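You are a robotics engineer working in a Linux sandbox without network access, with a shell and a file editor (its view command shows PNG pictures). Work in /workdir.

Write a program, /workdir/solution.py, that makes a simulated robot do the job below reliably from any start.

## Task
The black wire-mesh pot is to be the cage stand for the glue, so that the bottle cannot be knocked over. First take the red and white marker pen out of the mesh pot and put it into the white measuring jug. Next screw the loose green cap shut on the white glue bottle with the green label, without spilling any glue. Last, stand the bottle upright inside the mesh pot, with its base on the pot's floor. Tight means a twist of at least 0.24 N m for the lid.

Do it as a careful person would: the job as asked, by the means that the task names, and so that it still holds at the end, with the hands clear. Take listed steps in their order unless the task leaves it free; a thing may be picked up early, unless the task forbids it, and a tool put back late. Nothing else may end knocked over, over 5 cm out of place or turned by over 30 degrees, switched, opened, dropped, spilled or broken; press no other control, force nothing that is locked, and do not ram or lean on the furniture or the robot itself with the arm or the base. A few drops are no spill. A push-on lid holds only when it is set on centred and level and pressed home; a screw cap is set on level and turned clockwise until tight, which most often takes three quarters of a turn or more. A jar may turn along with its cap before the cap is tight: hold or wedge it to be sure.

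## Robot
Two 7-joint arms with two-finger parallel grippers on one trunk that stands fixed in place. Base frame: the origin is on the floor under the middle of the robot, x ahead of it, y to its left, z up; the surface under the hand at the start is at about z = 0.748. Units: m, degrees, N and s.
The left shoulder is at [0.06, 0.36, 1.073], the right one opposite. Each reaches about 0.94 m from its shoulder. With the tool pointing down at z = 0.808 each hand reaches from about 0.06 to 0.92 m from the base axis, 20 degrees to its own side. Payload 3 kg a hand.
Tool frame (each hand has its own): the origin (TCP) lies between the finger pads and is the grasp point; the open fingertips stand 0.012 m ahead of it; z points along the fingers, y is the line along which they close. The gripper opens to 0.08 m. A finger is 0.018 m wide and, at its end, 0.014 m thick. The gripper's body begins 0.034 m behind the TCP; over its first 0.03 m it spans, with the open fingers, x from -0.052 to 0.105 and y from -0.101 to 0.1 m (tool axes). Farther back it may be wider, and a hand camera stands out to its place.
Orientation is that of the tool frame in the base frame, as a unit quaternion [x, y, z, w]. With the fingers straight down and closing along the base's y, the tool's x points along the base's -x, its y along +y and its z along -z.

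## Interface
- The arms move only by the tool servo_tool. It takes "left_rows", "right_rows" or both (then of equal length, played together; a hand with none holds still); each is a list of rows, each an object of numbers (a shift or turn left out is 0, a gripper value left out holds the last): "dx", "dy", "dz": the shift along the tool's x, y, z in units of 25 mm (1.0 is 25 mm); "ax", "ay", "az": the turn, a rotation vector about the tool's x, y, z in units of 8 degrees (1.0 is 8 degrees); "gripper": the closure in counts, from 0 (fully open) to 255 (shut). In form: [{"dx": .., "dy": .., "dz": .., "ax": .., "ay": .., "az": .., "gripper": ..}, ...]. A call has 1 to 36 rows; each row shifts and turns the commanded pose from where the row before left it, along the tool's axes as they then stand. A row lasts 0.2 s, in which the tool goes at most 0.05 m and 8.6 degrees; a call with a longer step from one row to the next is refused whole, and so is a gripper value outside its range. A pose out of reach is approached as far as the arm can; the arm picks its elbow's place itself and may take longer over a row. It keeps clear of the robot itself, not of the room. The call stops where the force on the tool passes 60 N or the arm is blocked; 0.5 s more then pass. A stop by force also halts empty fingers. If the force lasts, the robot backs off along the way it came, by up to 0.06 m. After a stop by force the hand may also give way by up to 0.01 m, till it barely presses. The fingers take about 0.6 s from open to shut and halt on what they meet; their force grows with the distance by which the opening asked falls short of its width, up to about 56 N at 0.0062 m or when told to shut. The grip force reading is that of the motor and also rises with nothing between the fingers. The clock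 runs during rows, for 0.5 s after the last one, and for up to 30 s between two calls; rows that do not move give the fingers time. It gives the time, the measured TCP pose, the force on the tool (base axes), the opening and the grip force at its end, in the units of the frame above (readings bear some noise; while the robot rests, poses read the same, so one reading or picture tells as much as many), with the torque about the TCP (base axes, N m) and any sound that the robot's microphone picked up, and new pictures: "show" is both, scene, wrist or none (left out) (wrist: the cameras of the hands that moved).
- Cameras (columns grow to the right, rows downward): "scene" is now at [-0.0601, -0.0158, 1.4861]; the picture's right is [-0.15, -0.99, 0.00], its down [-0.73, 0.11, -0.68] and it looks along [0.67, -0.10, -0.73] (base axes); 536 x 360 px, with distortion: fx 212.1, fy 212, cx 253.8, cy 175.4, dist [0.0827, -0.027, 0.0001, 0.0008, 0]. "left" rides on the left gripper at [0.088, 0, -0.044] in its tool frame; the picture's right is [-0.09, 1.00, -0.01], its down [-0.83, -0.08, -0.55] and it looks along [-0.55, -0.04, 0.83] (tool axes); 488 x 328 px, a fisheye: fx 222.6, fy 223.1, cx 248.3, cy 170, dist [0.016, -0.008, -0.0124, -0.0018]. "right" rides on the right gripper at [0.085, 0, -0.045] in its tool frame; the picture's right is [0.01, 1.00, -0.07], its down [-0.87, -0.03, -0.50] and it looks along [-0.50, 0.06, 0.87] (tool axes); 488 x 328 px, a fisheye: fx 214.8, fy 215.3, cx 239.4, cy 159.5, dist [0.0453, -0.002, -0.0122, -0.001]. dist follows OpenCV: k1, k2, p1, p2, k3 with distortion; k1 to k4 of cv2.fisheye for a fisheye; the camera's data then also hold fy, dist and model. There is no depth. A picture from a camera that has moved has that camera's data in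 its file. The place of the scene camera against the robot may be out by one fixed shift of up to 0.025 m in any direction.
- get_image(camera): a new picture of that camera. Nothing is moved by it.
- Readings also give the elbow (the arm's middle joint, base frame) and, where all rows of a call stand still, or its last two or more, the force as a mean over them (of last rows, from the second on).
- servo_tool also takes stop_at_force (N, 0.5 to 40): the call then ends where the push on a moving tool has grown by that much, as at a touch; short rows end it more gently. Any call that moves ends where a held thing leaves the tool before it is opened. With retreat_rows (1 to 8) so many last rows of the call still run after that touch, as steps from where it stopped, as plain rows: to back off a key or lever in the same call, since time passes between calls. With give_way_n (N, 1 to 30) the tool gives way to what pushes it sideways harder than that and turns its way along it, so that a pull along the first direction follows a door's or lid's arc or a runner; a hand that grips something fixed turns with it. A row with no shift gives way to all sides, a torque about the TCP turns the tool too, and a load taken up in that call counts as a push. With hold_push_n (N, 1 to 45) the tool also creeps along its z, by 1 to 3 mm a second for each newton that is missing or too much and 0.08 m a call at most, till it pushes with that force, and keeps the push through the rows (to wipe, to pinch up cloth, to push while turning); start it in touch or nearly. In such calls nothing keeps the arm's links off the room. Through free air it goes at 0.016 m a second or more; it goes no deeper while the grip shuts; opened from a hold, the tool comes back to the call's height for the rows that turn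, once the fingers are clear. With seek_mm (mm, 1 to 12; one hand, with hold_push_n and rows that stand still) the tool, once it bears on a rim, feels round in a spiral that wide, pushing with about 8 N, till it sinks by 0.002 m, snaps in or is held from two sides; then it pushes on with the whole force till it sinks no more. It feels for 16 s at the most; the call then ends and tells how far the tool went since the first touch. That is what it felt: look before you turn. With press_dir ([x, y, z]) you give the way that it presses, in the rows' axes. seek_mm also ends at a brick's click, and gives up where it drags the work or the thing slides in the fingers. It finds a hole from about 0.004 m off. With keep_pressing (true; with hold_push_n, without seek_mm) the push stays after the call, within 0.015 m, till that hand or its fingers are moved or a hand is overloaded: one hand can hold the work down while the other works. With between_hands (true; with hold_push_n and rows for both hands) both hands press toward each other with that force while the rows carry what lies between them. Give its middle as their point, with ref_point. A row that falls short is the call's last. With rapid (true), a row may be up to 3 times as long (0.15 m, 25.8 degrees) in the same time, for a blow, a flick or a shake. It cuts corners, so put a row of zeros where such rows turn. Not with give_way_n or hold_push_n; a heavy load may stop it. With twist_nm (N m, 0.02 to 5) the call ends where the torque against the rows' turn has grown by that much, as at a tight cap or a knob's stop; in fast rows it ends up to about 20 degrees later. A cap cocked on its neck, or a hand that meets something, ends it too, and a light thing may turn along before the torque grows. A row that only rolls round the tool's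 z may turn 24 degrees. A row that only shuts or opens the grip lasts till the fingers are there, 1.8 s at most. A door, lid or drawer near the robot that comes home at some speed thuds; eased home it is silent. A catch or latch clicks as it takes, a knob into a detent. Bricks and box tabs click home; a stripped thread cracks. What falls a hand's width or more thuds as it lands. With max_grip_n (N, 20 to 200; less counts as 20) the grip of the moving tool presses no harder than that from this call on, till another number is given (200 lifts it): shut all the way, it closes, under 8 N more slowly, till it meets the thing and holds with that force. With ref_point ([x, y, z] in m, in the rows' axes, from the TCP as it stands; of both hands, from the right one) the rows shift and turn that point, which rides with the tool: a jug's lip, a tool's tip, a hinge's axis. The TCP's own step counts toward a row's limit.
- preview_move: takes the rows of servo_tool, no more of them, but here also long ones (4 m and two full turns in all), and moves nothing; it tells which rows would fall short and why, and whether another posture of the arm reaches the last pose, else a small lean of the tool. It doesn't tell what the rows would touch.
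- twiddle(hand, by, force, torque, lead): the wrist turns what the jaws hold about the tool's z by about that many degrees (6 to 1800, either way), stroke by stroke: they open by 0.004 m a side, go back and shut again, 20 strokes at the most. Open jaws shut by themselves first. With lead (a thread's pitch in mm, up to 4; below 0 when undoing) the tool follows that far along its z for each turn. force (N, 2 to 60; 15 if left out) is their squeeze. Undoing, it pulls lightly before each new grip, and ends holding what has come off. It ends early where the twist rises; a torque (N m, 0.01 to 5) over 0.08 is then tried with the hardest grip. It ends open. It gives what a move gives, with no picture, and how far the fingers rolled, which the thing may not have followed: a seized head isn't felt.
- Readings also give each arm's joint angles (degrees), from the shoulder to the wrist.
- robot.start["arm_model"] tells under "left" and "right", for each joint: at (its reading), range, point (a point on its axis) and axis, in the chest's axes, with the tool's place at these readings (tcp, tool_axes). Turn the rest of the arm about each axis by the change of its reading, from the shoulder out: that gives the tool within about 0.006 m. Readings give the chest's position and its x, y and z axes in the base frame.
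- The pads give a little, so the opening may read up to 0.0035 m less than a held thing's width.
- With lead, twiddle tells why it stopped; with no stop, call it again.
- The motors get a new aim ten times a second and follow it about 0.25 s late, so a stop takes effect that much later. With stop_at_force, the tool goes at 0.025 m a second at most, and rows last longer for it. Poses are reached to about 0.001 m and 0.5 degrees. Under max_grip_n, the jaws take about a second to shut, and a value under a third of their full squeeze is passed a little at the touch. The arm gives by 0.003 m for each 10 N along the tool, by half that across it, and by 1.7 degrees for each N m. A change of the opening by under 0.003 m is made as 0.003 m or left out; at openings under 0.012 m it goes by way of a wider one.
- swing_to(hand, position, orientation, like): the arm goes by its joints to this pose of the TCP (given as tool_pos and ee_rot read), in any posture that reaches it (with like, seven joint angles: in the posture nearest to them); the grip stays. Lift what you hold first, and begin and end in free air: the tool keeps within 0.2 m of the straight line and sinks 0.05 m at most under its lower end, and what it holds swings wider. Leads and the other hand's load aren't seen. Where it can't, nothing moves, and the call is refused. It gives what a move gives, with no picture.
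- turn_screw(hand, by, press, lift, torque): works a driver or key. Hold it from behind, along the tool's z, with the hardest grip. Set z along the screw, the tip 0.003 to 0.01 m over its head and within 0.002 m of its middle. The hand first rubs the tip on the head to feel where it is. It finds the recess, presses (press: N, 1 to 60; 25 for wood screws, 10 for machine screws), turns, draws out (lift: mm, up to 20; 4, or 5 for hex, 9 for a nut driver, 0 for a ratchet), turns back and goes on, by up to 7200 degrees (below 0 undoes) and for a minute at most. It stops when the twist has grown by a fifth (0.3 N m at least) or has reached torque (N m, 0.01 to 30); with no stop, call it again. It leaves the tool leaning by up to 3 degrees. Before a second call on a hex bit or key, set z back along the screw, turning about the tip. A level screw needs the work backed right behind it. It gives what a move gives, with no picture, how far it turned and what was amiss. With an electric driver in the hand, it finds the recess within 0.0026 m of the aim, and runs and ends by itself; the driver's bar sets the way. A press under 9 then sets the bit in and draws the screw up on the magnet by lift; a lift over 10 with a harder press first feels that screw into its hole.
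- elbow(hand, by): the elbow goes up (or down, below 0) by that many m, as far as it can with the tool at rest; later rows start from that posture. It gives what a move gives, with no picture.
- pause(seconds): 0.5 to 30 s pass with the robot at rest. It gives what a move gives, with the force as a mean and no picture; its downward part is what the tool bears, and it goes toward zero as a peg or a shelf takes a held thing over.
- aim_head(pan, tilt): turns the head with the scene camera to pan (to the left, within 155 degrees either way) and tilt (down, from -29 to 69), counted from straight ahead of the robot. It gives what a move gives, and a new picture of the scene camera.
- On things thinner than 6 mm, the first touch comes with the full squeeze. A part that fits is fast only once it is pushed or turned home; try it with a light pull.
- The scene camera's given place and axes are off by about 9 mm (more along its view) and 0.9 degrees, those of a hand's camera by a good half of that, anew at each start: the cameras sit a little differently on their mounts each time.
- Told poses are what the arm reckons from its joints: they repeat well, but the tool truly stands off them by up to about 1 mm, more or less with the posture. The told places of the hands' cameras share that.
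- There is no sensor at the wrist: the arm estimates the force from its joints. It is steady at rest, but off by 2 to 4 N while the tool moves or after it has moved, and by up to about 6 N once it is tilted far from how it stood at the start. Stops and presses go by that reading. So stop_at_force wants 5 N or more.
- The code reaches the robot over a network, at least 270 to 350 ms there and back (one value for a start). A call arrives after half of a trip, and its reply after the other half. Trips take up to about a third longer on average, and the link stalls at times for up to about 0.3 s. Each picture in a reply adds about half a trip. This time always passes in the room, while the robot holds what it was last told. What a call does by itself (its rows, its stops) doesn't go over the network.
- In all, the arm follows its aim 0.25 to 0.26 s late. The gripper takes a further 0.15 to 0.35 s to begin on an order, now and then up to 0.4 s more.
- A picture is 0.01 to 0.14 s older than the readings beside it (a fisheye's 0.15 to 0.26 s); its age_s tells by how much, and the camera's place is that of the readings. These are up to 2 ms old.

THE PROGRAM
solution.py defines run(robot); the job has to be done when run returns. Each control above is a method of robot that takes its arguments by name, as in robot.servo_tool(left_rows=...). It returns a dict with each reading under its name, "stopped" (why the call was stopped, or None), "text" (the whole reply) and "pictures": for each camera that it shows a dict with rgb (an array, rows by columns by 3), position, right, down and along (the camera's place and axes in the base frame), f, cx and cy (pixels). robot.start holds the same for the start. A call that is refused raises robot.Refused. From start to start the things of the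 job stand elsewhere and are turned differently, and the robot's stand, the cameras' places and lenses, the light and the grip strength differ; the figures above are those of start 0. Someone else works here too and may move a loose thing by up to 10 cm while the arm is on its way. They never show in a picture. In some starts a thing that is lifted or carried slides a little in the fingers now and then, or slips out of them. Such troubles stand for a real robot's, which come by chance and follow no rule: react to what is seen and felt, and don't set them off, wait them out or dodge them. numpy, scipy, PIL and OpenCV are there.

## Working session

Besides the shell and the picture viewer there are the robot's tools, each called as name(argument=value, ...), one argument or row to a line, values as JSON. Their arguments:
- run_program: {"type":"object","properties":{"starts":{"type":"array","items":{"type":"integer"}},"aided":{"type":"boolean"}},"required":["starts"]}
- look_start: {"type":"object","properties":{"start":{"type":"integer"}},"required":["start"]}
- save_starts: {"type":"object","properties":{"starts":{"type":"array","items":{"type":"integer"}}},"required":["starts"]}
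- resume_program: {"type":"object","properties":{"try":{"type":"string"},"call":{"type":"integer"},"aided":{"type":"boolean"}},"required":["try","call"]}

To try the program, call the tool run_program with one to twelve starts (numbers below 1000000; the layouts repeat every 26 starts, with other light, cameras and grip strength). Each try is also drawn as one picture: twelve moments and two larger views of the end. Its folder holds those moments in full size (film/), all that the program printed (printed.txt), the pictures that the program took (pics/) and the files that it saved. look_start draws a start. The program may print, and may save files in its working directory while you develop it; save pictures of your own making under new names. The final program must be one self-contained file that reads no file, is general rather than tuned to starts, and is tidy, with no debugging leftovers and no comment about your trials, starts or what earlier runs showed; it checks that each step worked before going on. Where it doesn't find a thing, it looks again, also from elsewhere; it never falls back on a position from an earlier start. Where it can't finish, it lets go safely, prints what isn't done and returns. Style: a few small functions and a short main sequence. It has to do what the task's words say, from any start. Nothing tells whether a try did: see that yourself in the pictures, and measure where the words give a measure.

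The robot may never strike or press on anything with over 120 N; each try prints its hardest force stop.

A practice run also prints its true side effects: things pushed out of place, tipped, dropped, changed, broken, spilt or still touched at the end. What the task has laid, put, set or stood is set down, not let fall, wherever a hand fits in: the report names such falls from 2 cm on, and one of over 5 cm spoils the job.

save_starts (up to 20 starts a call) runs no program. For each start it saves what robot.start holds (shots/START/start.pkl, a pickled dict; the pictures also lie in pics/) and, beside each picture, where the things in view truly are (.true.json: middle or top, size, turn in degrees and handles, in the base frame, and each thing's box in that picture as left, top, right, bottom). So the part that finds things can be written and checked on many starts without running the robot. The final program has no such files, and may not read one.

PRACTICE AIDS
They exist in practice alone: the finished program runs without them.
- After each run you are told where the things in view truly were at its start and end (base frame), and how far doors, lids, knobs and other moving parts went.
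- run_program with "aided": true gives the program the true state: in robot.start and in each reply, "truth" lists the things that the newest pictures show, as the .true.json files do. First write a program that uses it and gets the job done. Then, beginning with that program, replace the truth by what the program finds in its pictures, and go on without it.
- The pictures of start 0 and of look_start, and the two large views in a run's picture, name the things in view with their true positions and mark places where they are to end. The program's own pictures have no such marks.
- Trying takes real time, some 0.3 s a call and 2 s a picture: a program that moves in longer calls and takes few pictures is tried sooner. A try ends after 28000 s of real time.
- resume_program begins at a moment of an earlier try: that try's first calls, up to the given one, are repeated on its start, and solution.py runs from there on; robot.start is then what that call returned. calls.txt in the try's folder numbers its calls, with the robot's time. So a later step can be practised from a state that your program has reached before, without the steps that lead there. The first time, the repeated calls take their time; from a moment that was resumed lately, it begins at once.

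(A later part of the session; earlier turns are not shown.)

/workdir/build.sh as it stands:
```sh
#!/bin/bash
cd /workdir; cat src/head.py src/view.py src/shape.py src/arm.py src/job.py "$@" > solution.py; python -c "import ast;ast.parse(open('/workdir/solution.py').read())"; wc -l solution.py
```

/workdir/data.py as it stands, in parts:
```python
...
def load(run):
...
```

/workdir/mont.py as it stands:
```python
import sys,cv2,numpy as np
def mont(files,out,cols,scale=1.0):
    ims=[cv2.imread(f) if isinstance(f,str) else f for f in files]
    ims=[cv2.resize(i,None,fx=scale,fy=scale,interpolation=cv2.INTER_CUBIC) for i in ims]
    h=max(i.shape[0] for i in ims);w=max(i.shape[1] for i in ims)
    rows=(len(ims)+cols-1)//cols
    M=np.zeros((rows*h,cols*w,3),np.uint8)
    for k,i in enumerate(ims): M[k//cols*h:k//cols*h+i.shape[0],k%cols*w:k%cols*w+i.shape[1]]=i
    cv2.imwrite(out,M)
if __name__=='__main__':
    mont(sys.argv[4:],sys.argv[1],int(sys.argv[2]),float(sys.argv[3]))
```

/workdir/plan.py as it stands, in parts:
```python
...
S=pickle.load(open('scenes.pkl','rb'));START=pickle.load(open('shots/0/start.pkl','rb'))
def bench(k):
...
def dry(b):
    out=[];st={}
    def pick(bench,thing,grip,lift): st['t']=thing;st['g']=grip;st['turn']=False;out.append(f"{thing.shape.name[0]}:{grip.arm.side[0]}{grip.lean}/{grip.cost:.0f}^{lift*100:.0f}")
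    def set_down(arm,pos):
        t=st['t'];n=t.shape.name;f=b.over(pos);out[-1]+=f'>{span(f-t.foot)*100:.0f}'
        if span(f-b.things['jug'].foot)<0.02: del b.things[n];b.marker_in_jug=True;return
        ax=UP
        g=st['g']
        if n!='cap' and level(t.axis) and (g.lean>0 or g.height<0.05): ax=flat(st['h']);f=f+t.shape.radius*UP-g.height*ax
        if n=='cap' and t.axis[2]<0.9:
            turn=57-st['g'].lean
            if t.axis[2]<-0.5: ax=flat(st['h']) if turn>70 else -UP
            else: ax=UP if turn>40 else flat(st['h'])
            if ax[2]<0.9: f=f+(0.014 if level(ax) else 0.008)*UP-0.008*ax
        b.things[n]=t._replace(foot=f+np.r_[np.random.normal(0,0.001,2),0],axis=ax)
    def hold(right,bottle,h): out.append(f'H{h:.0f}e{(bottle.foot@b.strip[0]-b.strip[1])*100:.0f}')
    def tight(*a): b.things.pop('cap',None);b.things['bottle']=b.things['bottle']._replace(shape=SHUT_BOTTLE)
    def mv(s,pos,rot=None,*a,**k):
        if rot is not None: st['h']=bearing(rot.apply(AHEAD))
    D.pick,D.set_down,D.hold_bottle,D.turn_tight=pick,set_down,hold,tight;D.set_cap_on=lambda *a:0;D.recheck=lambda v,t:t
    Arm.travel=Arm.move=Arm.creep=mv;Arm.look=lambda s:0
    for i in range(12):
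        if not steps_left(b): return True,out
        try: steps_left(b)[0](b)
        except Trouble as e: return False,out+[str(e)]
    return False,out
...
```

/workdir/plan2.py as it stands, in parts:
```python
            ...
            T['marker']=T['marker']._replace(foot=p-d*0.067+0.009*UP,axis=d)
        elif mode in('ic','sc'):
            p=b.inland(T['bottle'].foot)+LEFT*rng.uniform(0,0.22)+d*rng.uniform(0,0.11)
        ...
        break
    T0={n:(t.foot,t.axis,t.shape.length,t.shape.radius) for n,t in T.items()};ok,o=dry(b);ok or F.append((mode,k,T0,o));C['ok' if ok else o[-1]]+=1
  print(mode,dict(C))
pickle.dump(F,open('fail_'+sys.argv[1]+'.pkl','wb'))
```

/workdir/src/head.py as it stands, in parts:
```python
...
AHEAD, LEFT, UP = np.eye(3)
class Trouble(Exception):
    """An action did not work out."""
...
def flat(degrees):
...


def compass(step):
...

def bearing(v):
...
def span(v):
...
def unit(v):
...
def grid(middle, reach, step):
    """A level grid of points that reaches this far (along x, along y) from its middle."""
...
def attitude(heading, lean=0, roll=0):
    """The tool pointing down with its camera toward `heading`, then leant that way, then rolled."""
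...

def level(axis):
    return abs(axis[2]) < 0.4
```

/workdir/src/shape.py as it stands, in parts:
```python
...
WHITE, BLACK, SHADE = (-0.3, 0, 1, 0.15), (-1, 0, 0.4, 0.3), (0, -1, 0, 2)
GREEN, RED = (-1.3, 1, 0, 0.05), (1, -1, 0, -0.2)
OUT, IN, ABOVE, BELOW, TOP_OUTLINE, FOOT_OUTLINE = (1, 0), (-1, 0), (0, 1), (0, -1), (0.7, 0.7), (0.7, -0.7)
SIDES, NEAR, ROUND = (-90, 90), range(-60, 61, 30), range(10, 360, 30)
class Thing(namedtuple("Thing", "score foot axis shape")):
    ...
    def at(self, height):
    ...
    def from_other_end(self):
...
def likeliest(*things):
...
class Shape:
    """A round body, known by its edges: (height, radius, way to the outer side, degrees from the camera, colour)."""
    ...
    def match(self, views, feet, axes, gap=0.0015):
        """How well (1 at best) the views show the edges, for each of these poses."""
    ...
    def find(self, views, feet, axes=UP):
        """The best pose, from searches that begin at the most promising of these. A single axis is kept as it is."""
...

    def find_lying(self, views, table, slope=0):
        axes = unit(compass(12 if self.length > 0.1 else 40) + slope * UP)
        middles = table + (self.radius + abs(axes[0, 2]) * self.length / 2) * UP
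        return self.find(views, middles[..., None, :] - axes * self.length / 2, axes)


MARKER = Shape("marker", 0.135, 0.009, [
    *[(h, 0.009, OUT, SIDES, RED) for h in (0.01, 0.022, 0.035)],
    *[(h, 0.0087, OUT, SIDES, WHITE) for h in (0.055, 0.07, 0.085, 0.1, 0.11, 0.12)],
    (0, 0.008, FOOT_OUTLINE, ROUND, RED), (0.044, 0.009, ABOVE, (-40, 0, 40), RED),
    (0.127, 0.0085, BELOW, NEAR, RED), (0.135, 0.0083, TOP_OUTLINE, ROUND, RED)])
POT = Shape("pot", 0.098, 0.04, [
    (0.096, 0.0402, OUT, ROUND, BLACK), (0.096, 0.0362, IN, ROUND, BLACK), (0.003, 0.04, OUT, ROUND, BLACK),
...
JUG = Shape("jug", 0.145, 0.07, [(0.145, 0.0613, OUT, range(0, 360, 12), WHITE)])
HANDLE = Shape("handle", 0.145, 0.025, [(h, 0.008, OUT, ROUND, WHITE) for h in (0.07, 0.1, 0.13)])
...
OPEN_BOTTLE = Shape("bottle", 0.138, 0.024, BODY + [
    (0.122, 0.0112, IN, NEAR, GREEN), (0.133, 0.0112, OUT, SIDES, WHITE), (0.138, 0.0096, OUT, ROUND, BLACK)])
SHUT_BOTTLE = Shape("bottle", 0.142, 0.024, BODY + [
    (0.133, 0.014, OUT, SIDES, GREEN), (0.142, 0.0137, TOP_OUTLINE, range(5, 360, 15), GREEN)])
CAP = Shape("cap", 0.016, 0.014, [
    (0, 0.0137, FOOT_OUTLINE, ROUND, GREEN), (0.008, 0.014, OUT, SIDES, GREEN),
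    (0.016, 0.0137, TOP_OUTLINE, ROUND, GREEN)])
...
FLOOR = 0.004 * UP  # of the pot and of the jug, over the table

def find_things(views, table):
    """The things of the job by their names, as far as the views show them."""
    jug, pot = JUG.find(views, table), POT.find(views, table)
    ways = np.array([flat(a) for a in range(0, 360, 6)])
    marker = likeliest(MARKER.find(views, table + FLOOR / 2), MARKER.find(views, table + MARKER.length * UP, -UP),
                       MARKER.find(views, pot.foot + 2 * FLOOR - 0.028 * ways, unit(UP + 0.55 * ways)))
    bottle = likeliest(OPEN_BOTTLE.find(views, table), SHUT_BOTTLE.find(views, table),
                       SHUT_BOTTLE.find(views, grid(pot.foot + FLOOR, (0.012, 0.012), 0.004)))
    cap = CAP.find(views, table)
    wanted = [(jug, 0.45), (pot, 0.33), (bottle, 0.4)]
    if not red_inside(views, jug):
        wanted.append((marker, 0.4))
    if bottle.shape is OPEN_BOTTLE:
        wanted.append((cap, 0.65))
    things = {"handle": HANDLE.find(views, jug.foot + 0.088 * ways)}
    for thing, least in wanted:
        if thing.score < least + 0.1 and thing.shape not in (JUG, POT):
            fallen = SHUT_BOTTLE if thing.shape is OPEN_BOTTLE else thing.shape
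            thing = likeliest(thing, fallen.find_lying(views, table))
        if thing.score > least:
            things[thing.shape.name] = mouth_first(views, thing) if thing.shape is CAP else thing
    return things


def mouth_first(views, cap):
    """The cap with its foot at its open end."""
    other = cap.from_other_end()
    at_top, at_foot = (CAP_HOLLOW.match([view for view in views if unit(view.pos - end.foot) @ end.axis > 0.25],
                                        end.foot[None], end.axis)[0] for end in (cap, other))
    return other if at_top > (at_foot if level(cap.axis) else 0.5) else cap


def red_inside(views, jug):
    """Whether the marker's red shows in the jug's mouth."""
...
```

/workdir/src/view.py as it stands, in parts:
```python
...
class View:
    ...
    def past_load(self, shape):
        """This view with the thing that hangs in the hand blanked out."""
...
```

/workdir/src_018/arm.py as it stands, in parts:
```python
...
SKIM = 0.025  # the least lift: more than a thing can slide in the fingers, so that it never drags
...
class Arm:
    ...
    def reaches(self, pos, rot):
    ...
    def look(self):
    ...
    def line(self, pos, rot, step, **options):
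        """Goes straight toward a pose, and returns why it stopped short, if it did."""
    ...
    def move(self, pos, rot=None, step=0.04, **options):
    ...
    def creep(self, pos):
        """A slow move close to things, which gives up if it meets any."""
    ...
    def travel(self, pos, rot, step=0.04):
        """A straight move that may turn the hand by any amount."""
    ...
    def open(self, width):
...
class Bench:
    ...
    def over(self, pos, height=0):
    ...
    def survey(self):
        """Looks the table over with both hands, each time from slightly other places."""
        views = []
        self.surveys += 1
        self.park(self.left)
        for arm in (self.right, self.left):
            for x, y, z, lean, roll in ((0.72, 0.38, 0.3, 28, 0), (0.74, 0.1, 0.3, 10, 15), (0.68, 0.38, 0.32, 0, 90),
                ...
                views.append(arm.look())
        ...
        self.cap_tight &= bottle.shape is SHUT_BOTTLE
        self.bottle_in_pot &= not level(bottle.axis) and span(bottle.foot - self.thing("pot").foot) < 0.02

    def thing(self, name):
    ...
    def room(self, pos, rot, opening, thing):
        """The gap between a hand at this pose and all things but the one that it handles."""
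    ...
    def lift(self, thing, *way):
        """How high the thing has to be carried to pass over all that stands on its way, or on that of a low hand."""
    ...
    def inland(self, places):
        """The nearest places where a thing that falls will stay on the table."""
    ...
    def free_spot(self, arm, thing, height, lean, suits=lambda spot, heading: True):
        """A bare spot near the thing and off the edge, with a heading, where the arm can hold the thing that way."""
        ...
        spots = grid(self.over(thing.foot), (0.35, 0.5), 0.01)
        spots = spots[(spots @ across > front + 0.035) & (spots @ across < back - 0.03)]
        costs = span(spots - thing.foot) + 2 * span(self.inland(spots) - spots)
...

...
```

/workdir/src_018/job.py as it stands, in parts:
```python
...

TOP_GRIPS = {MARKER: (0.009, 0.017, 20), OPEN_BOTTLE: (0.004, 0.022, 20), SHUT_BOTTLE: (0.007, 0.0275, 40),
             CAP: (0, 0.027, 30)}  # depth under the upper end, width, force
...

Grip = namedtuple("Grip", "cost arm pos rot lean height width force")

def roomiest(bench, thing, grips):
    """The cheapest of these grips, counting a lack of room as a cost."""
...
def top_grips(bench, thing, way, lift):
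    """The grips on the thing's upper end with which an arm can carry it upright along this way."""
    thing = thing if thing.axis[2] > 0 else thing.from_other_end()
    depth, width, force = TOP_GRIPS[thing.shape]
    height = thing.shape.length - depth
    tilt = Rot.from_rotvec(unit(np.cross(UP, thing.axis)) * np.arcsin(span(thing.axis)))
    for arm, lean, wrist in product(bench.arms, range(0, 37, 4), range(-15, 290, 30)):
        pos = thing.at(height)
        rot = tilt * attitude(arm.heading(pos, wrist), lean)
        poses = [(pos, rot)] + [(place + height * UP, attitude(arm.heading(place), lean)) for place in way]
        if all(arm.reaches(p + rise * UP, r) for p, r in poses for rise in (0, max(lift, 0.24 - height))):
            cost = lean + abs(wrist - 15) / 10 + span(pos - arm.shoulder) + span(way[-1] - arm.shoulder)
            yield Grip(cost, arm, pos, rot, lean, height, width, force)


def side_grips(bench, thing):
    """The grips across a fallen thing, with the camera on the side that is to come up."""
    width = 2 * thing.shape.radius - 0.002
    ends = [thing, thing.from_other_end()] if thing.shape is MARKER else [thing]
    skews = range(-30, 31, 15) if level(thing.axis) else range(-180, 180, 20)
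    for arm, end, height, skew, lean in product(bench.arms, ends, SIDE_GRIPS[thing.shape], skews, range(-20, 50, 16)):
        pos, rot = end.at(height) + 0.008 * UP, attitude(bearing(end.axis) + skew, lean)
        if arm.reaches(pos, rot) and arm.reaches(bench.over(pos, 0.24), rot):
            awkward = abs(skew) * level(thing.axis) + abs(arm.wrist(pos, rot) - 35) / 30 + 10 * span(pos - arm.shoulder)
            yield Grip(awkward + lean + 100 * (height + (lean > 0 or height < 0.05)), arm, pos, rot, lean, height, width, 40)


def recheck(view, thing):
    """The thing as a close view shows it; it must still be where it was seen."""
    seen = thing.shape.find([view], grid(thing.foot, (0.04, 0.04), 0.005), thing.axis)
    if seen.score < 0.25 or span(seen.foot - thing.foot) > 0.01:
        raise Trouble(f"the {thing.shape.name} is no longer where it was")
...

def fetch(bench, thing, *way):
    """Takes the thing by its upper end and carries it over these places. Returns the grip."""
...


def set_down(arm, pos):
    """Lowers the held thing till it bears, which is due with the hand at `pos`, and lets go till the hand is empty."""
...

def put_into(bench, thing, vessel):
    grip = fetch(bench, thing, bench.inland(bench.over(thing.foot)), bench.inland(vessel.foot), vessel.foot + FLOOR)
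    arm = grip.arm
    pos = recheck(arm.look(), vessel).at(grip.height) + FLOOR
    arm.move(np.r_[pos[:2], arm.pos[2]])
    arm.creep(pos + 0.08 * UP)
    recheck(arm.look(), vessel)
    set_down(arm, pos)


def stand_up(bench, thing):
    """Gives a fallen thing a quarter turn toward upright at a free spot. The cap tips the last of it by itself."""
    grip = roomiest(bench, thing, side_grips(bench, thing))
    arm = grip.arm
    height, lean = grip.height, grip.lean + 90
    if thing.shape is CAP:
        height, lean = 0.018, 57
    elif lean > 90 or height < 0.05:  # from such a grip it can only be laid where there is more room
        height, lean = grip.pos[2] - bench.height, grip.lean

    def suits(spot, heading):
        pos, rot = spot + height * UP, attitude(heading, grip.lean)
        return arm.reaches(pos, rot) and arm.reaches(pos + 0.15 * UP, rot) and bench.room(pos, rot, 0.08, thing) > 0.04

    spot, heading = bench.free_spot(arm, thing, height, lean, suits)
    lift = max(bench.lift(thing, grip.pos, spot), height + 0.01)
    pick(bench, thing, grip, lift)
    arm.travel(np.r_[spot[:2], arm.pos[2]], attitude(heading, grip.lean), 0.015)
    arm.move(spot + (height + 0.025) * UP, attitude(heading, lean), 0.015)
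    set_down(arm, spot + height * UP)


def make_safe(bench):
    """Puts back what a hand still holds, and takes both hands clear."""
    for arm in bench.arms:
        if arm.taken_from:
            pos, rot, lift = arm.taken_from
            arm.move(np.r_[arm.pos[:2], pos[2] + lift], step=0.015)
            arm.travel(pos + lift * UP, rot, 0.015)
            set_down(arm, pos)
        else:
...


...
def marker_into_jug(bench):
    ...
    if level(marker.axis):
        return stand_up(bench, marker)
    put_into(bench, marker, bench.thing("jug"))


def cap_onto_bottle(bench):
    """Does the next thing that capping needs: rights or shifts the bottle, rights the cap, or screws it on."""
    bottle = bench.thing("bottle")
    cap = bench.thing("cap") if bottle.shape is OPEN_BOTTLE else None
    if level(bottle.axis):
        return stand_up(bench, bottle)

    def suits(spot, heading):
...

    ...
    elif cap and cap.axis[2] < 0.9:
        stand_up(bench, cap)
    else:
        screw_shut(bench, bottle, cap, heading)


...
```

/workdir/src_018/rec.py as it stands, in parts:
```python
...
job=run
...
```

```bash
cd /workdir && python - <<'E'
s=open('src/shape.py').read()
s=s.replace('''    def find_lying(self, views, table, slope=0):
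        axes''','''    def find_either_way(self, views, ends, axes=UP):
        return likeliest(self.find(views, ends, axes), self.find(views, ends + self.length * axes, -axes))

    def find_lying(self, views, table, slope=0):
        axes''')
s=s.replace('''POT = Shape(''','''MARKER_END = Shape("marker", 0.135, 0.009, [
    (0.085, 0.0087, OUT, SIDES, WHITE), (0.127, 0.0085, FOOT_OUTLINE, NEAR, RED), (0.13, 0.0087, OUT, SIDES, RED),
    (0.135, 0.0085, TOP_OUTLINE, range(5, 360, 15), RED)])
POT = Shape(''')
a=s.index("def find_things(");b=s.index("def mouth_first(")
s=s[:a]+'''def find_marker(views, table, pot):
    """The marker: standing, leaning in the pot, lying, or propped on something."""
    marker = likeliest(MARKER.find_either_way(views, table + FLOOR / 2), MARKER.find_either_way(
        views, pot.foot + 2 * FLOOR - 0.025 * compass(6), unit(UP + 0.55 * compass(6))))
    for slope in (0, 0.35, -0.35):
        if marker.score < 0.45:
            marker = likeliest(marker, MARKER.find_lying(views, table, slope))
    return marker


def find_bottle(views, table, pot):
    return likeliest(OPEN_BOTTLE.find(views, table), SHUT_BOTTLE.find(views, table),
                     SHUT_BOTTLE.find(views, grid(pot.foot + FLOOR, (0.012, 0.012), 0.004)))


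'''+s[b:]
s=s.replace('''def mouth_first(views, cap):
    """The cap with its foot at its open end."""
''','''def find_cap(views, table):
    """The loose cap, with its foot at its open end."""
    cap = CAP.find(views, table)
    if cap.score < 0.75:
        cap = likeliest(cap, CAP.find_lying(views, table))
''')
s+='''

def find_things(views, table):
    """The things of the job by their names, as far as the views show them."""
    jug, pot = JUG.find(views, table), POT.find(views, table)
    bottle = find_bottle(views, table, pot)
    found = [(jug, 0.45), (HANDLE.find(views, jug.foot + 0.088 * compass(6)), -2), (pot, 0.33), (bottle, 0.4)]
    if not red_inside(views, jug):
        found.append((find_marker(views, table, pot), 0.4))
    if bottle.shape is OPEN_BOTTLE:
        found.append((find_cap(views, table), 0.65))
    return {thing.shape.name: thing for thing, least in found if thing.score > least}
'''
open('src/shape.py','w').write(s)

s=open('src/head.py').read()
s=s.replace('''def level(axis):
    return abs(axis[2]) < 0.4
''','''def level(axis):
    """Whether the axis is nearer to level than to upright."""
    return abs(axis[2]) < 0.72
''')
open('src/head.py','w').write(s)

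s=open('src/arm.py').read()
s=s.replace("spots = spots[(spots @ across > front + 0.035) & (spots @ across < back - 0.03)]","spots = spots[(spots @ across > front + 0.035) & (spots @ across < back - 0.03) & (abs(spots @ LEFT) < 0.47)]")
s=s.replace("self.bottle_in_pot &= not level(bottle.axis) and span","self.bottle_in_pot &= span")
open('src/arm.py','w').write(s)

s=open('src/job.py').read()
a=s.index("TOP_GRIPS =");b=s.index("Grip = namedtuple")
s=s[:a]+'''TOP_GRIPS = {MARKER_END: (0.009, 0.017, 20), OPEN_BOTTLE: (0.004, 0.022, 20), SHUT_BOTTLE: (0.007, 0.0275, 40),
             CAP: (0, 0.027, 30)}  # depth under the upper end, width, force

'''+s[b:]
s=s.replace('''    thing = thing if thing.axis[2] > 0 else thing.from_other_end()
''','')
a=s.index("def side_grips");b=s.index("def fetch")
s=s[:a]+'''def side_grips(bench, ends, heights, leans):
    """The grips across a fallen thing at these distances from one of its ends, with the camera toward the other."""
    for arm, end, height, lean in product(bench.arms, ends, heights, leans):
        slope = np.degrees(np.arcsin(end.axis[2])) * level(end.axis)
        for skew in range(-30, 31, 15) if level(end.axis) else range(-180, 180, 20):
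            pos, rot = end.at(height) + 0.008 * UP, attitude(bearing(end.axis) + skew, lean + slope)
            if -23 < lean + slope < 50 and arm.reaches(pos, rot) and arm.reaches(bench.over(pos, 0.24), rot):
                cost = lean + abs(skew) * span(end.axis) + abs(arm.wrist(pos, rot) - 35) / 30
                yield Grip(cost + 10 * span(pos - arm.shoulder), arm, pos, rot, lean, height,
                           2 * end.shape.radius - 0.002, 40)


def recheck(view, thing):
    """The thing as a close view shows it; it must still be where it was seen."""
    seen = thing.shape.find([view], grid(thing.foot, (0.04, 0.04), 0.005), thing.axis)
    if seen.score < 0.25 or span(seen.foot - thing.foot) > 0.012:
        raise Trouble(f"the {thing.shape.name} is no longer where it was")
    return seen


def pick(bench, thing, grip, lift):
    """Closes in on the thing under the hand's camera, grips it and lifts it."""
    arm = grip.arm
    arm.open(grip.width + 0.035)
    arm.travel(bench.over(grip.pos, 0.24), grip.rot)
    for rise, approach in ((0.05, arm.move), (0, arm.creep)):
        pos = grip.pos + recheck(arm.look(), thing).foot - thing.foot
        approach(pos + rise * UP)
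    arm.grip(grip.width, grip.force)
    arm.taken_from = pos, grip.rot, lift
    arm.move(pos + lift * UP, step=0.02)


'''+s[b:]
a=s.index("def put_into");b=s.index("def make_safe")
s=s[:a]+'''def put_into(bench, thing, vessel):
    grip = fetch(bench, thing, bench.inland(bench.over(thing.foot)), bench.inland(vessel.foot), vessel.foot + FLOOR)
    arm = grip.arm
    pos = recheck(arm.look().past_load(thing.shape), vessel).at(grip.height) + FLOOR
    arm.move(np.r_[pos[:2], arm.pos[2]])
    arm.creep(pos + 0.08 * UP)
    recheck(arm.look().past_load(thing.shape), vessel)
    set_down(arm, pos)


def lay_over(bench, thing, grip, lean):
    """Takes a fallen thing to a free spot, and sets it down there with the hand leant this far."""
    arm, height = grip.arm, 0.018

    def suits(spot, heading):
        pos, rot = spot + height * UP, attitude(heading, min(grip.lean, 0))
        return arm.reaches(pos, rot) and arm.reaches(pos + 0.15 * UP, rot) and bench.room(pos, rot, 0.08, thing) > 0.04

    spot, heading = bench.free_spot(arm, thing, height, lean, suits)
    pick(bench, thing, grip, bench.lift(thing, grip.pos, spot))
    arm.travel(np.r_[spot[:2], arm.pos[2]], attitude(heading, grip.lean), 0.015)
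    arm.move(spot + (height + SKIM) * UP, attitude(heading, lean), 0.015)
    set_down(arm, spot + height * UP)


def raise_marker(bench, marker):
    """Leans the fallen marker in the pot, where it can be had from above; first it may need laying where there's room."""
    ends, pot = (marker, marker.from_other_end()), bench.thing("pot")
    try:
        grip = roomiest(bench, marker, side_grips(bench, ends, [0.123], (-20, -10, 0)))
    except Trouble:
        grip = roomiest(bench, marker, side_grips(bench, ends, np.linspace(0.012, 0.123, 5), range(-20, 50, 16)))
        return lay_over(bench, marker, grip, grip.lean)
    arm, poses = grip.arm, []
    for wrist in range(15, 120, 15):
        heading = arm.heading(pot.foot, wrist)
        pos, rot = pot.at(0.123) + 0.023 * flat(heading), attitude(heading, grip.lean + 65)
        if arm.reaches(pos, rot) and arm.reaches(bench.over(pos, 0.29), rot):
            poses.append(grip._replace(cost=abs(wrist - 60), pos=pos, rot=rot))
    _, _, pos, rot, *_ = roomiest(bench, pot, poses)
    pick(bench, marker, grip, 0.22)
    arm.travel(bench.over(pos, 0.29), rot, 0.015)
    arm.move(bench.over(recheck(arm.look(), pot).foot + 1.8 * (pos - pot.foot), 0.235), step=0.015)
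    set_down(arm, pos)


'''+s[b:]
s=s.replace('''        return stand_up(bench, marker)
    put_into(bench, marker, bench.thing("jug"))''','''        return raise_marker(bench, marker)
    marker = marker if marker.axis[2] > 0 else marker.from_other_end()
    put_into(bench, marker._replace(shape=MARKER_END), bench.thing("jug"))''')
s=s.replace('''    if level(bottle.axis):
        return stand_up(bench, bottle)
''','').replace("rights or shifts the bottle, rights the cap, or screws it on","shifts the bottle, gives a fallen cap a quarter turn, or screws it on")
s=s.replace("        stand_up(bench, cap)\n","        lay_over(bench, cap, roomiest(bench, cap, side_grips(bench, [cap], [0.008], range(-20, 50, 16))), 57)\n")
open('src/job.py','w').write(s)

s=open('plan.py').read()
s=s.replace("        if n!='cap' and level(t.axis) and (g.lean>0 or g.height<0.05): ax=flat(st['h']);f=f+t.shape.radius*UP-g.height*ax\n","""        if n=='marker' and level(t.axis):
            if pos[2]>b.height+0.1: ax=unit(UP+0.55*flat(st['h']));f=b.things['pot'].foot+2*FLOOR-0.024*flat(st['h']);out[-1]+=f"P{g.arm.wrist(pos,attitude(st['h'])):.0f}"
            else: ax=flat(st['h']);f=f+t.shape.radius*UP-g.height*ax
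""").replace("Arm.look=lambda s:0","Arm.look=lambda s:NS(past_load=lambda x:0)")
open('plan.py','w').write(s)
s=open('plan2.py').read()
s=s.replace("C['ok' if ok else o[-1]]+=1","C[('ok%d'%sum(x[0]==mode[1] for x in o)) if ok else o[-1]]+=1")
open('plan2.py','w').write(s)
E
time python plan2.py lm
```

```text
lm {'ok2': 68, 'no hand gets at the marker': 37, 'no hand gets at the pot': 23, 'there is no free spot for the marker': 6, 'ok3': 15, 'ok4': 1}
real	1m4.527s
user	1m4.266s
sys	0m0.424s
```

```bash
cd /workdir && cat > vf.py <<'E'
from plan import *
F=pickle.load(open(f'fail_{sys.argv[1]}.pkl','rb'));ims=[]
for mode,k,T,o in [f for f in F if sys.argv[2] in f[3][-1]][:24]:
    im=np.full((220,330,3),255,np.uint8);px=lambda p:(int(130-p[1]*330),int(220-(p[0]-0.42)*330))
    a,f,b=S[k]['strip'];n=np.cross(UP,a)
    for d in(f,b): cv2.line(im,px(a*d-n),px(a*d+n),(200,200,200))
    for nme,(ft,ax,l,r) in T.items():
        if abs(ax[2])<0.5: cv2.line(im,px(ft),px(ft+ax*l),(0,0,255),int(r*660))
        else: cv2.circle(im,px(ft),int(r*330),(0,0,0) if nme!='cap' else(0,160,0))
    cv2.putText(im,f"{k} "+' '.join(o[:-1]),(2,12),0,0.4,(0,0,0));cv2.rectangle(im,(0,0),(329,219),0);ims.append(im)
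mont(ims,'v/a.png',4)
E
python vf.py lm "gets at the marker"
```

```text
(no output)
```

View /workdir/v/a.png

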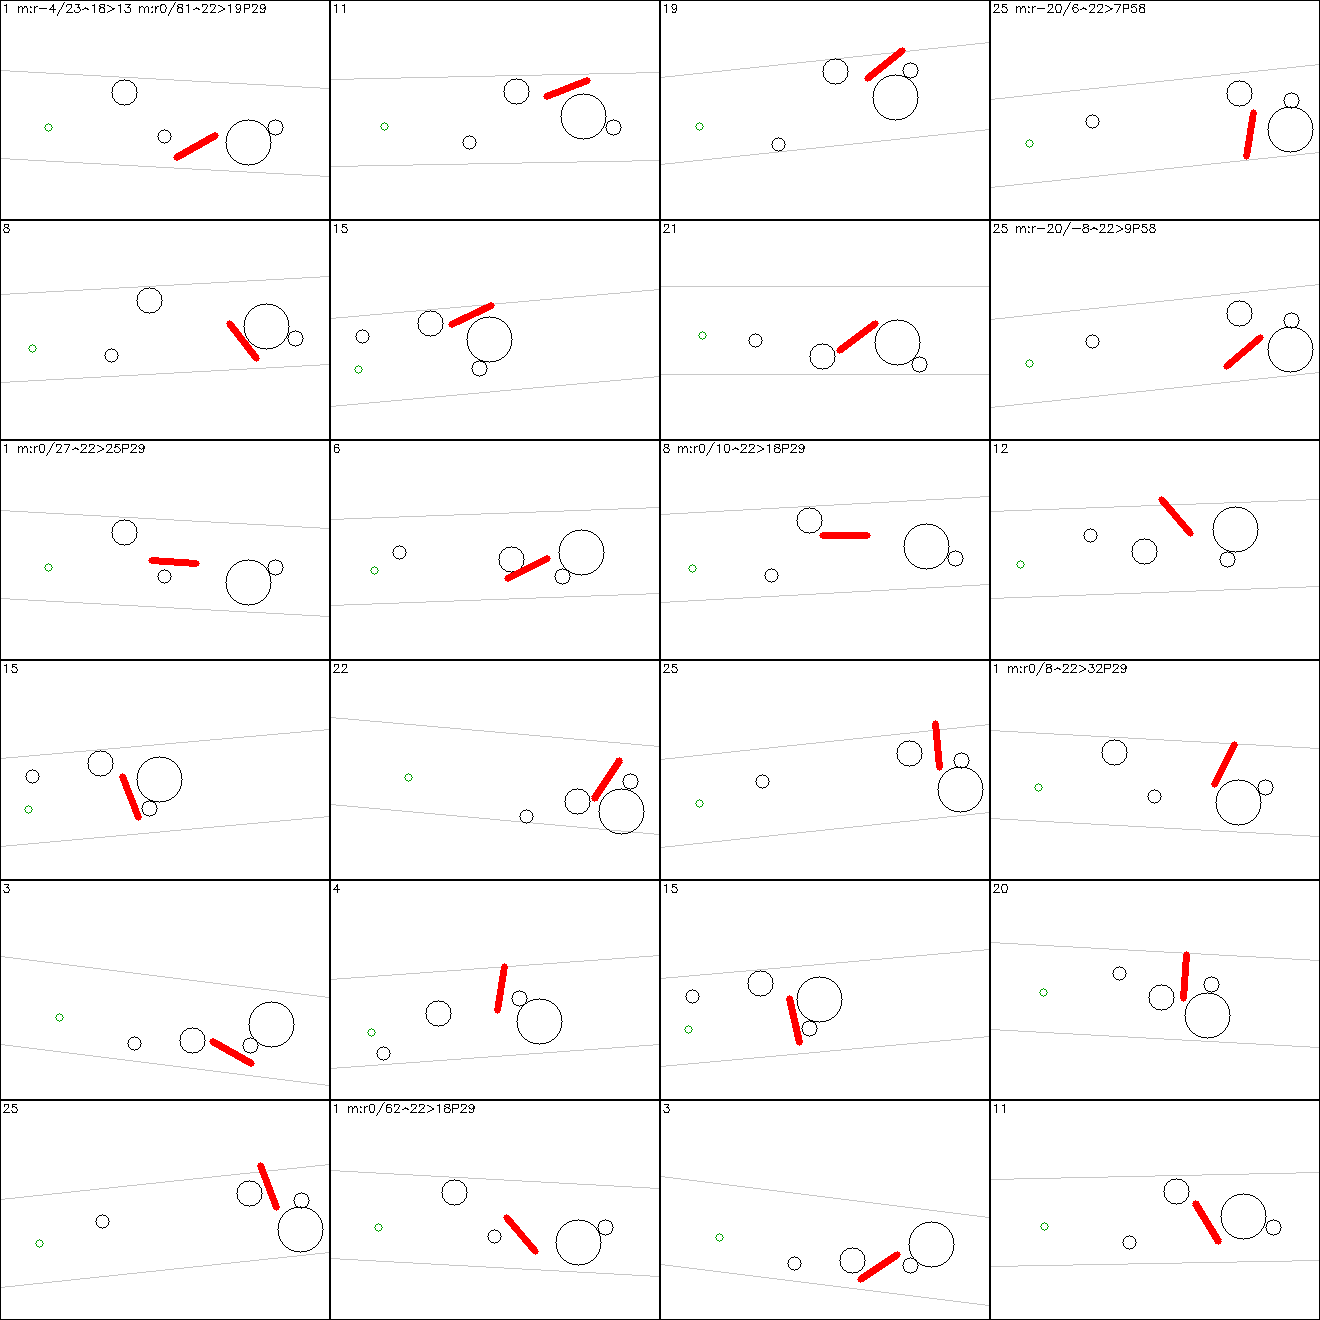

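```bash
cd /workdir && python - <<'E'
s=open('src/job.py').read()
s=s.replace('''    for arm, lean, wrist in product(bench.arms, range(0, 37, 4), range(-15, 290, 30)):
        pos = thing.at(height)
        rot = tilt * attitude(arm.heading(pos, wrist), lean)
''','''    most = 52 if thing.shape is MARKER_END else 36  # the marker need not be carried quite upright
    for arm, slant, wrist in product(bench.arms, range(0, most + 1, 4), range(-15, 290, 30)):
        pos, lean = thing.at(height), min(slant, 36)
        rot = tilt * attitude(arm.heading(pos, wrist), slant)
''').replace("cost = lean + abs(wrist - 15)","cost = slant + abs(wrist - 15)")
s=s.replace("range(-30, 31, 15) if level","range(-45, 46, 15) if level").replace("range(15, 120, 15)","range(-15, 290, 15)")
open('src/job.py','w').write(s)
E
time python plan2.py lm; python vf.py lm "e pot"; python - <<'E'
import pickle
print([(f[1],f[3]) for f in pickle.load(open('/workdir/fail_lm.pkl','rb')) if len(f[3])>1])
E
```

```text
lm {'ok2': 79, 'there is no free spot for the marker': 7, 'no hand gets at the pot': 19, 'no hand gets at the marker': 28, 'ok3': 16, 'ok4': 1}
[(1, ['m:r-4/23^18>13', 'there is no free spot for the marker']), (6, ['m:r12/48^18>30', 'no hand gets at the pot']), (1, ['m:r0/27^22>25P29', 'no hand gets at the marker']), (8, ['m:r0/10^22>18P29', 'no hand gets at the marker']), (1, ['m:r0/8^22>32P29', 'no hand gets at the marker']), (6, ['m:r-20/1^18>29', 'no hand gets at the pot']), (1, ['m:r0/62^22>18P29', 'no hand gets at the marker']), (6, ['m:r-4/51^18>24', 'no hand gets at the pot']), (8, ['m:r-20/10^2>12', 'no hand gets at the pot']), (10, ['m:r-20/64^2>11', 'no hand gets at the pot']), (8, ['m:r0/15^22>24P29', 'no hand gets at the marker'])]
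real	1m8.693s
user	1m8.326s
sys	0m0.531s
```

View /workdir/v/a.png

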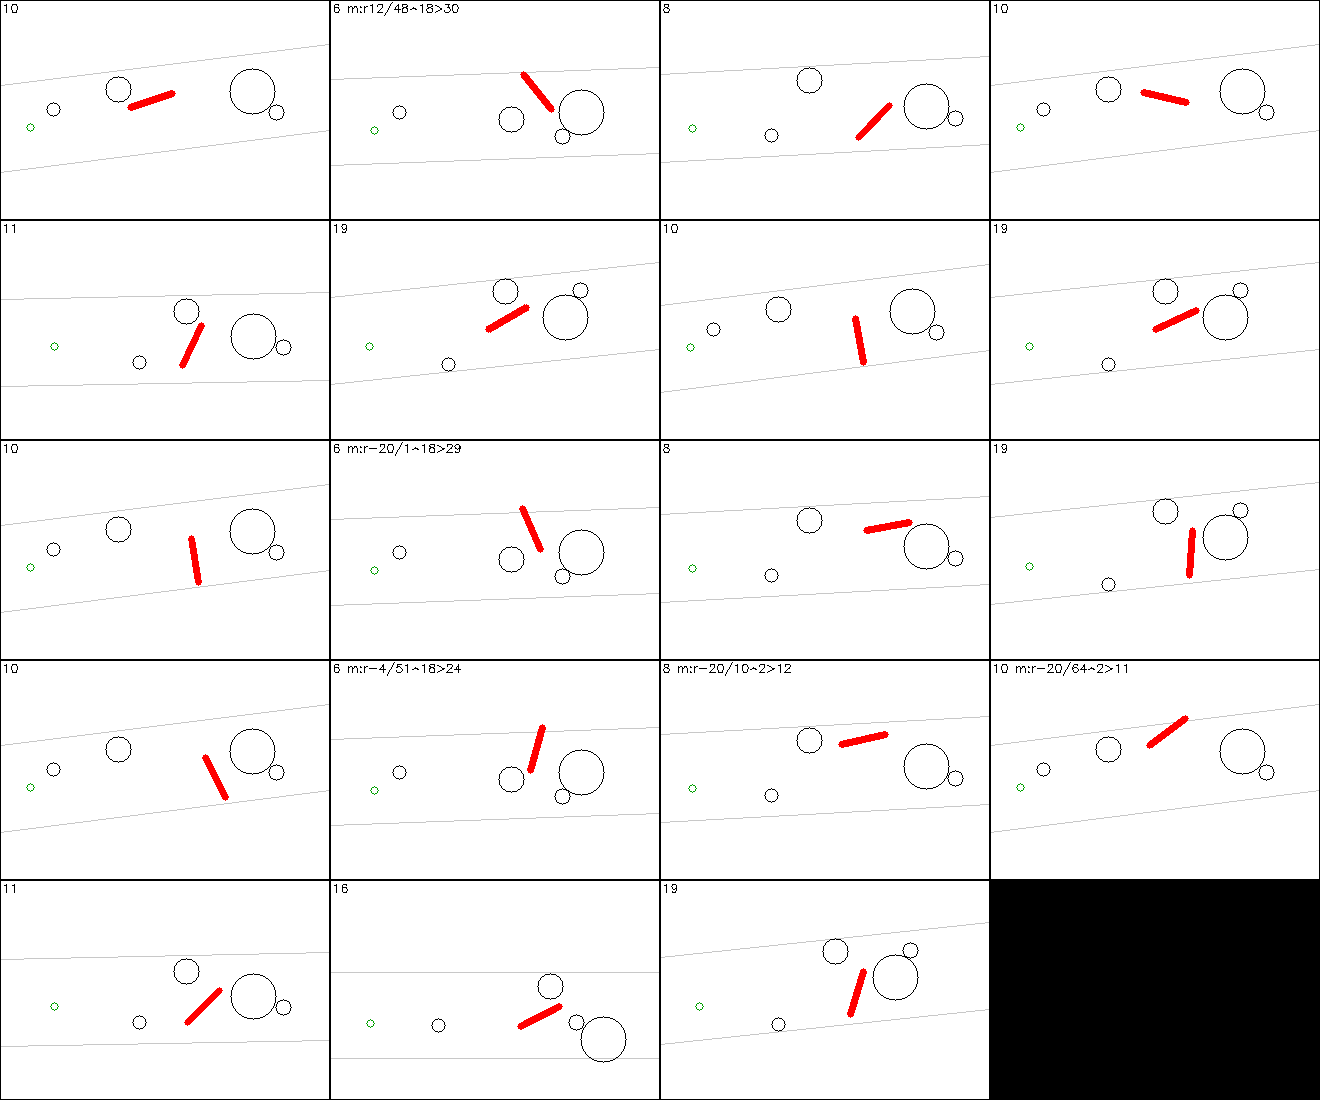

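```bash
cd /workdir && python - <<'E'
s=open('src/head.py').read()
s=s.replace('''    """Whether the axis is nearer to level than to upright."""
    return abs(axis[2]) < 0.72''','''    return abs(axis[2]) < 0.55''')
open('src/head.py','w').write(s)
s=open('src/job.py').read()
s=s.replace("0.29)","0.25)")
open('src/job.py','w').write(s)
E
sed -i 's/^F=\[\];/import os\nif os.environ.get("ALT"): exec(open(os.environ["ALT"]).read(),D.__dict__)\nF=[];/' plan2.py
sed -i "s/'fail_'+sys.argv\[1\]+/'fail_'+sys.argv[1]+os.environ.get('ALT','')[:4]+/" plan2.py
cat > altT.py <<'E'
def raise_marker(bench, marker):
    ends = (marker, marker.from_other_end())
    try:
        grip = roomiest(bench, marker, [g._replace(cost=g.cost-100*g.height) for g in side_grips(bench, ends, [0.06,0.08,0.1,0.123], (-20, -10, 0))])
    except Trouble:
        grip = roomiest(bench, marker, side_grips(bench, ends, np.linspace(0.012, 0.123, 5), range(-20, 50, 16)))
        return lay_over(bench, marker, grip, grip.lean)
    spot,heading=bench.free_spot(grip.arm,marker,grip.height,grip.lean+90)
    pick(bench,marker,grip,0.2)
    bench.things['marker']=marker._replace(foot=spot,axis=UP)
    print(round((spot@bench.strip[0]-bench.strip[1])*100),end=' ')
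E
python plan2.py lm & ALT=altT.py python plan2.py lm; wait
```

```text
lm {'ok2': 85, 'there is no free spot for the marker': 7, 'no hand gets at the marker': 34, 'ok3': 19, 'ok4': 1, 'no hand gets at the pot': 4}
13 4 17 8 19 7 13 15 14 6 12 11 14 12 16 13 12 5 23 5 15 13 13 12 12 12 6 18 8 12 12 11 6 11 10 14 14 13 12 23 5 15 12 15 14 6 12 15 7 18 7 14 17 11 6 11 10 14 19 12 11 4 5 14 12 14 18 12 15 7 8 13 15 18 12 6 11 10 14 11 5 5 23 12 23 12 14 12 12 15 7 7 12 15 14 6 12 11 14 14 12 11 5 23 5 16 12 13 12 12 18 5 18 8 12 14 12 6 11 13 18 5 23 5 16 12 13 12 lm {'ok2': 124, 'no hand gets at the marker': 22, 'ok3': 4}
```

```bash
cd /workdir && cat > fk.py <<'E'
from data import *
ST=pickle.load(open('shots/0/start.pkl','rb'))
def fk(side,q):
    m=ST['arm_model'][side];P=np.array(m['point']+[m['tcp']],float);A=np.array(m['axis'],float)
    for i in range(7):
        R=Rot.from_rotvec(A[i]*(q[i]-m['at'][i]),degrees=True);P[i+1:]=P[i]+R.apply(P[i+1:]-P[i])
        if i<6: A[i+1:]=R.apply(A[i+1:])
    return P+ST['chest position']
if __name__=='__main__':
    import re
    for run in sys.argv[2:]:
        for l in open(f'runs/{run}/trace.txt'):
            m=re.match(r'(\d+) [\d.]+ (\S+) (\w) .* q (\[.*?\])',l)
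            if m and re.search(sys.argv[1],m[2]):
                P=fk({'l':'left','r':'right'}[m[3]],eval(m[4]))-[0,0,0.75];print(run,m[1],m[2][-28:],m[4],'elbow',P[3].round(2),'wrist',P[5].round(2),'tcp',P[7].round(2))
E
python fk.py 'stand_up/(travel|move|set_down/touch)|hold_bottle/grip' 018_start1 018_start23 018_start9; python -c "
import pickle;print(pickle.load(open('/workdir/shots/0/start.pkl','rb'))['arm_model']['right']['range'])"
```

```text
018_start1 268 nto_jug/stand_up/travel/move [26, 49, 13, 63, -8, 72, -142] elbow [ 0.31 -0.22  0.47] wrist [0.63 0.01 0.41] tcp [0.68 0.07 0.2 ]
018_start1 269 nto_jug/stand_up/travel/move [26, 49, 13, 62, -8, 73, -142] elbow [ 0.31 -0.22  0.47] wrist [0.63 0.01 0.41] tcp [0.68 0.07 0.2 ]
018_start1 270 arker_into_jug/stand_up/move [90, 70, -64, 95, -97, 22, -11] elbow [ 0.13 -0.05  0.4 ] wrist [0.48 0.05 0.25] tcp [0.68 0.07 0.15]
018_start1 271 _jug/stand_up/set_down/touch [89, 72, -63, 94, -97, 24, -10] elbow [ 0.14 -0.05  0.39] wrist [0.49 0.05 0.23] tcp [0.69 0.06 0.14]
018_start1 272 _jug/stand_up/set_down/touch [89, 72, -63, 94, -97, 24, -11] elbow [ 0.14 -0.05  0.39] wrist [0.49 0.05 0.23] tcp [0.69 0.06 0.14]
018_start1 476 w_shut/hold_bottle/grip/shut [41, 47, -8, 110, -128, 68, -15] elbow [ 0.28 -0.18  0.48] wrist [ 0.49 -0.07  0.16] tcp [ 0.69 -0.1   0.07]
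018_start23 100 nto_jug/stand_up/travel/move [20, 46, 8, 69, 8, 80, -140] elbow [ 0.32 -0.25  0.48] wrist [ 0.67 -0.08  0.4 ] tcp [ 0.67 -0.02  0.18]
018_start23 101 nto_jug/stand_up/travel/move [20, 46, 8, 68, 8, 81, -140] elbow [ 0.32 -0.25  0.48] wrist [ 0.67 -0.08  0.41] tcp [ 0.68 -0.02  0.19]
018_start23 102 arker_into_jug/stand_up/move [89, 74, -66, 106, -58, 9, -40] elbow [ 0.14 -0.05  0.38] wrist [ 0.5  -0.04  0.22] tcp [ 0.68 -0.03  0.08]
018_start23 103 _jug/stand_up/set_down/touch [88, 77, -65, 104, -58, 10, -38] elbow [ 0.15 -0.05  0.36] wrist [ 0.5  -0.03  0.2 ] tcp [ 0.68 -0.04  0.06]
018_start23 104 _jug/stand_up/set_down/touch [88, 77, -65, 104, -58, 10, -38] elbow [ 0.15 -0.05  0.36] wrist [ 0.5  -0.03  0.2 ] tcp [ 0.68 -0.04  0.06]
018_start23 304 w_shut/hold_bottle/grip/shut [40, 47, -7, 112, -128, 69, -13] elbow [ 0.29 -0.18  0.48] wrist [ 0.48 -0.08  0.15] tcp [ 0.68 -0.11  0.05]
018_start9 104 nto_jug/stand_up/travel/move [-34, 51, -10, 58, 16, 90, -159] elbow [ 0.3  -0.54  0.46] wrist [ 0.59 -0.79  0.42] tcp [ 0.62 -0.79  0.19]
018_start9 105 arker_into_jug/stand_up/move [23, 82, -62, 114, 20, -24, -116] elbow [ 0.38 -0.3   0.33] wrist [ 0.46 -0.64  0.14] tcp [ 0.62 -0.79  0.1 ]
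018_start9 106 _jug/stand_up/set_down/touch [22, 87, -60, 111, 25, -24, -117] elbow [ 0.38 -0.31  0.3 ] wrist [ 0.46 -0.64  0.1 ] tcp [ 0.62 -0.8   0.07]
[[-164.0, 164.0], [-99.0, 99.0], [-164.0, 164.0], [6.0, 174.0], [-164.0, 164.0], [-33.0, 179.0], [-209.0, 119.0]]
```

```bash
cd /workdir && python - <<'E'
s=open('src/job.py').read()
a=s.index("def lay_over");b=s.index("def make_safe")
s=s[:a]+'''def stand_up(bench, thing):
    """Gives a fallen thing a quarter turn toward upright at a free spot. The cap tips the last of it by itself."""
    grip = roomiest(bench, thing, side_grips(bench, thing))
    height, lean = (0.018, 57) if thing.shape is CAP else (grip.height, grip.lean + 90)
    spot, heading = bench.free_spot(grip.arm, thing, height, lean)
    pick(bench, thing, grip, 0.2)
    for stage in (20, lean):
        grip.arm.travel(bench.over(spot, 0.23), attitude(heading, stage), 0.015)
    set_down(grip.arm, spot + height * UP)


'''+s[b:]
s=s.replace("raise_marker(bench, marker)","stand_up(bench, marker)")
s=s.replace("lay_over(bench, cap, roomiest(bench, cap, side_grips(bench, [cap], [0.008], range(-20, 50, 16))), 57)","stand_up(bench, cap)")
a=s.index("def side_grips");b=s.index("def recheck")
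s=s[:a]+'''def side_grips(bench, thing):
    """The grips across a fallen thing, with the camera on the side that is to come up."""
    if thing.shape is CAP:
        choices = [thing], [0.008], (-20, -10, 0, 10)
    else:
        choices = (thing, thing.from_other_end()), (0.06, 0.08, 0.1, 0.123), (-20, -10, 0)
    skews = range(-45, 46, 15) if level(thing.axis) else range(-180, 180, 20)
    for arm, skew, end, height, lean in product(bench.arms, skews, *choices):
        slant = lean + np.degrees(np.arcsin(end.axis[2])) * level(end.axis)
        pos, rot = end.at(height) + 0.008 * UP, attitude(bearing(end.axis) + skew, slant)
        if slant > -23 and arm.reaches(pos, rot) and arm.reaches(bench.over(pos, 0.24), rot):
            cost = lean + abs(skew) * span(end.axis) + 10 * span(pos - arm.shoulder) + 100 * abs(height - 0.1)
            yield Grip(cost, arm, pos, rot, lean, height, 2 * thing.shape.radius - 0.002, 40)


'''+s[b:]
open('src/job.py','w').write(s)
s=open('plan.py').read()
a=s.index("        if n=='marker' and level");b=s.index("        if n=='cap' and")
open('plan.py','w').write(s[:a]+s[b:])
s=open('plan2.py').read()
s=s.replace("        elif mode in('ic','sc'):","""        elif mode=='pm': T['marker']=T['marker']._replace(foot=T['pot'].foot+2*FLOOR-0.015*d,axis=unit(UP+0.45*d))
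        elif mode in('ic','sc'):""")
open('plan2.py','w').write(s)
E
sed -n '/^def top_grips/,/^def side/p' src/job.py | head -n -1 | sed 's/most = 52/most = 36/' > alt36.py
(python plan2.py pm lm) & (ALT=alt36.py python plan2.py pm; python plan2.py ic sc); wait
```

```text
pm {'ok1': 134, 'no hand gets at the marker': 16}
pm {'ok1': 142, 'no hand gets at the marker': 8}
lm {'ok2': 126, 'no hand gets at the marker': 24}
ic {'ok3': 134, 'ok4': 9, 'no hand gets at the cap': 4, 'there is no free spot for the bottle': 2, 'there is no free spot for the cap': 1}
sc {'ok2': 124, 'no hand gets at the cap': 12, 'ok3': 11, 'there is no free spot for the cap': 1, 'there is no free spot for the bottle': 2}
```

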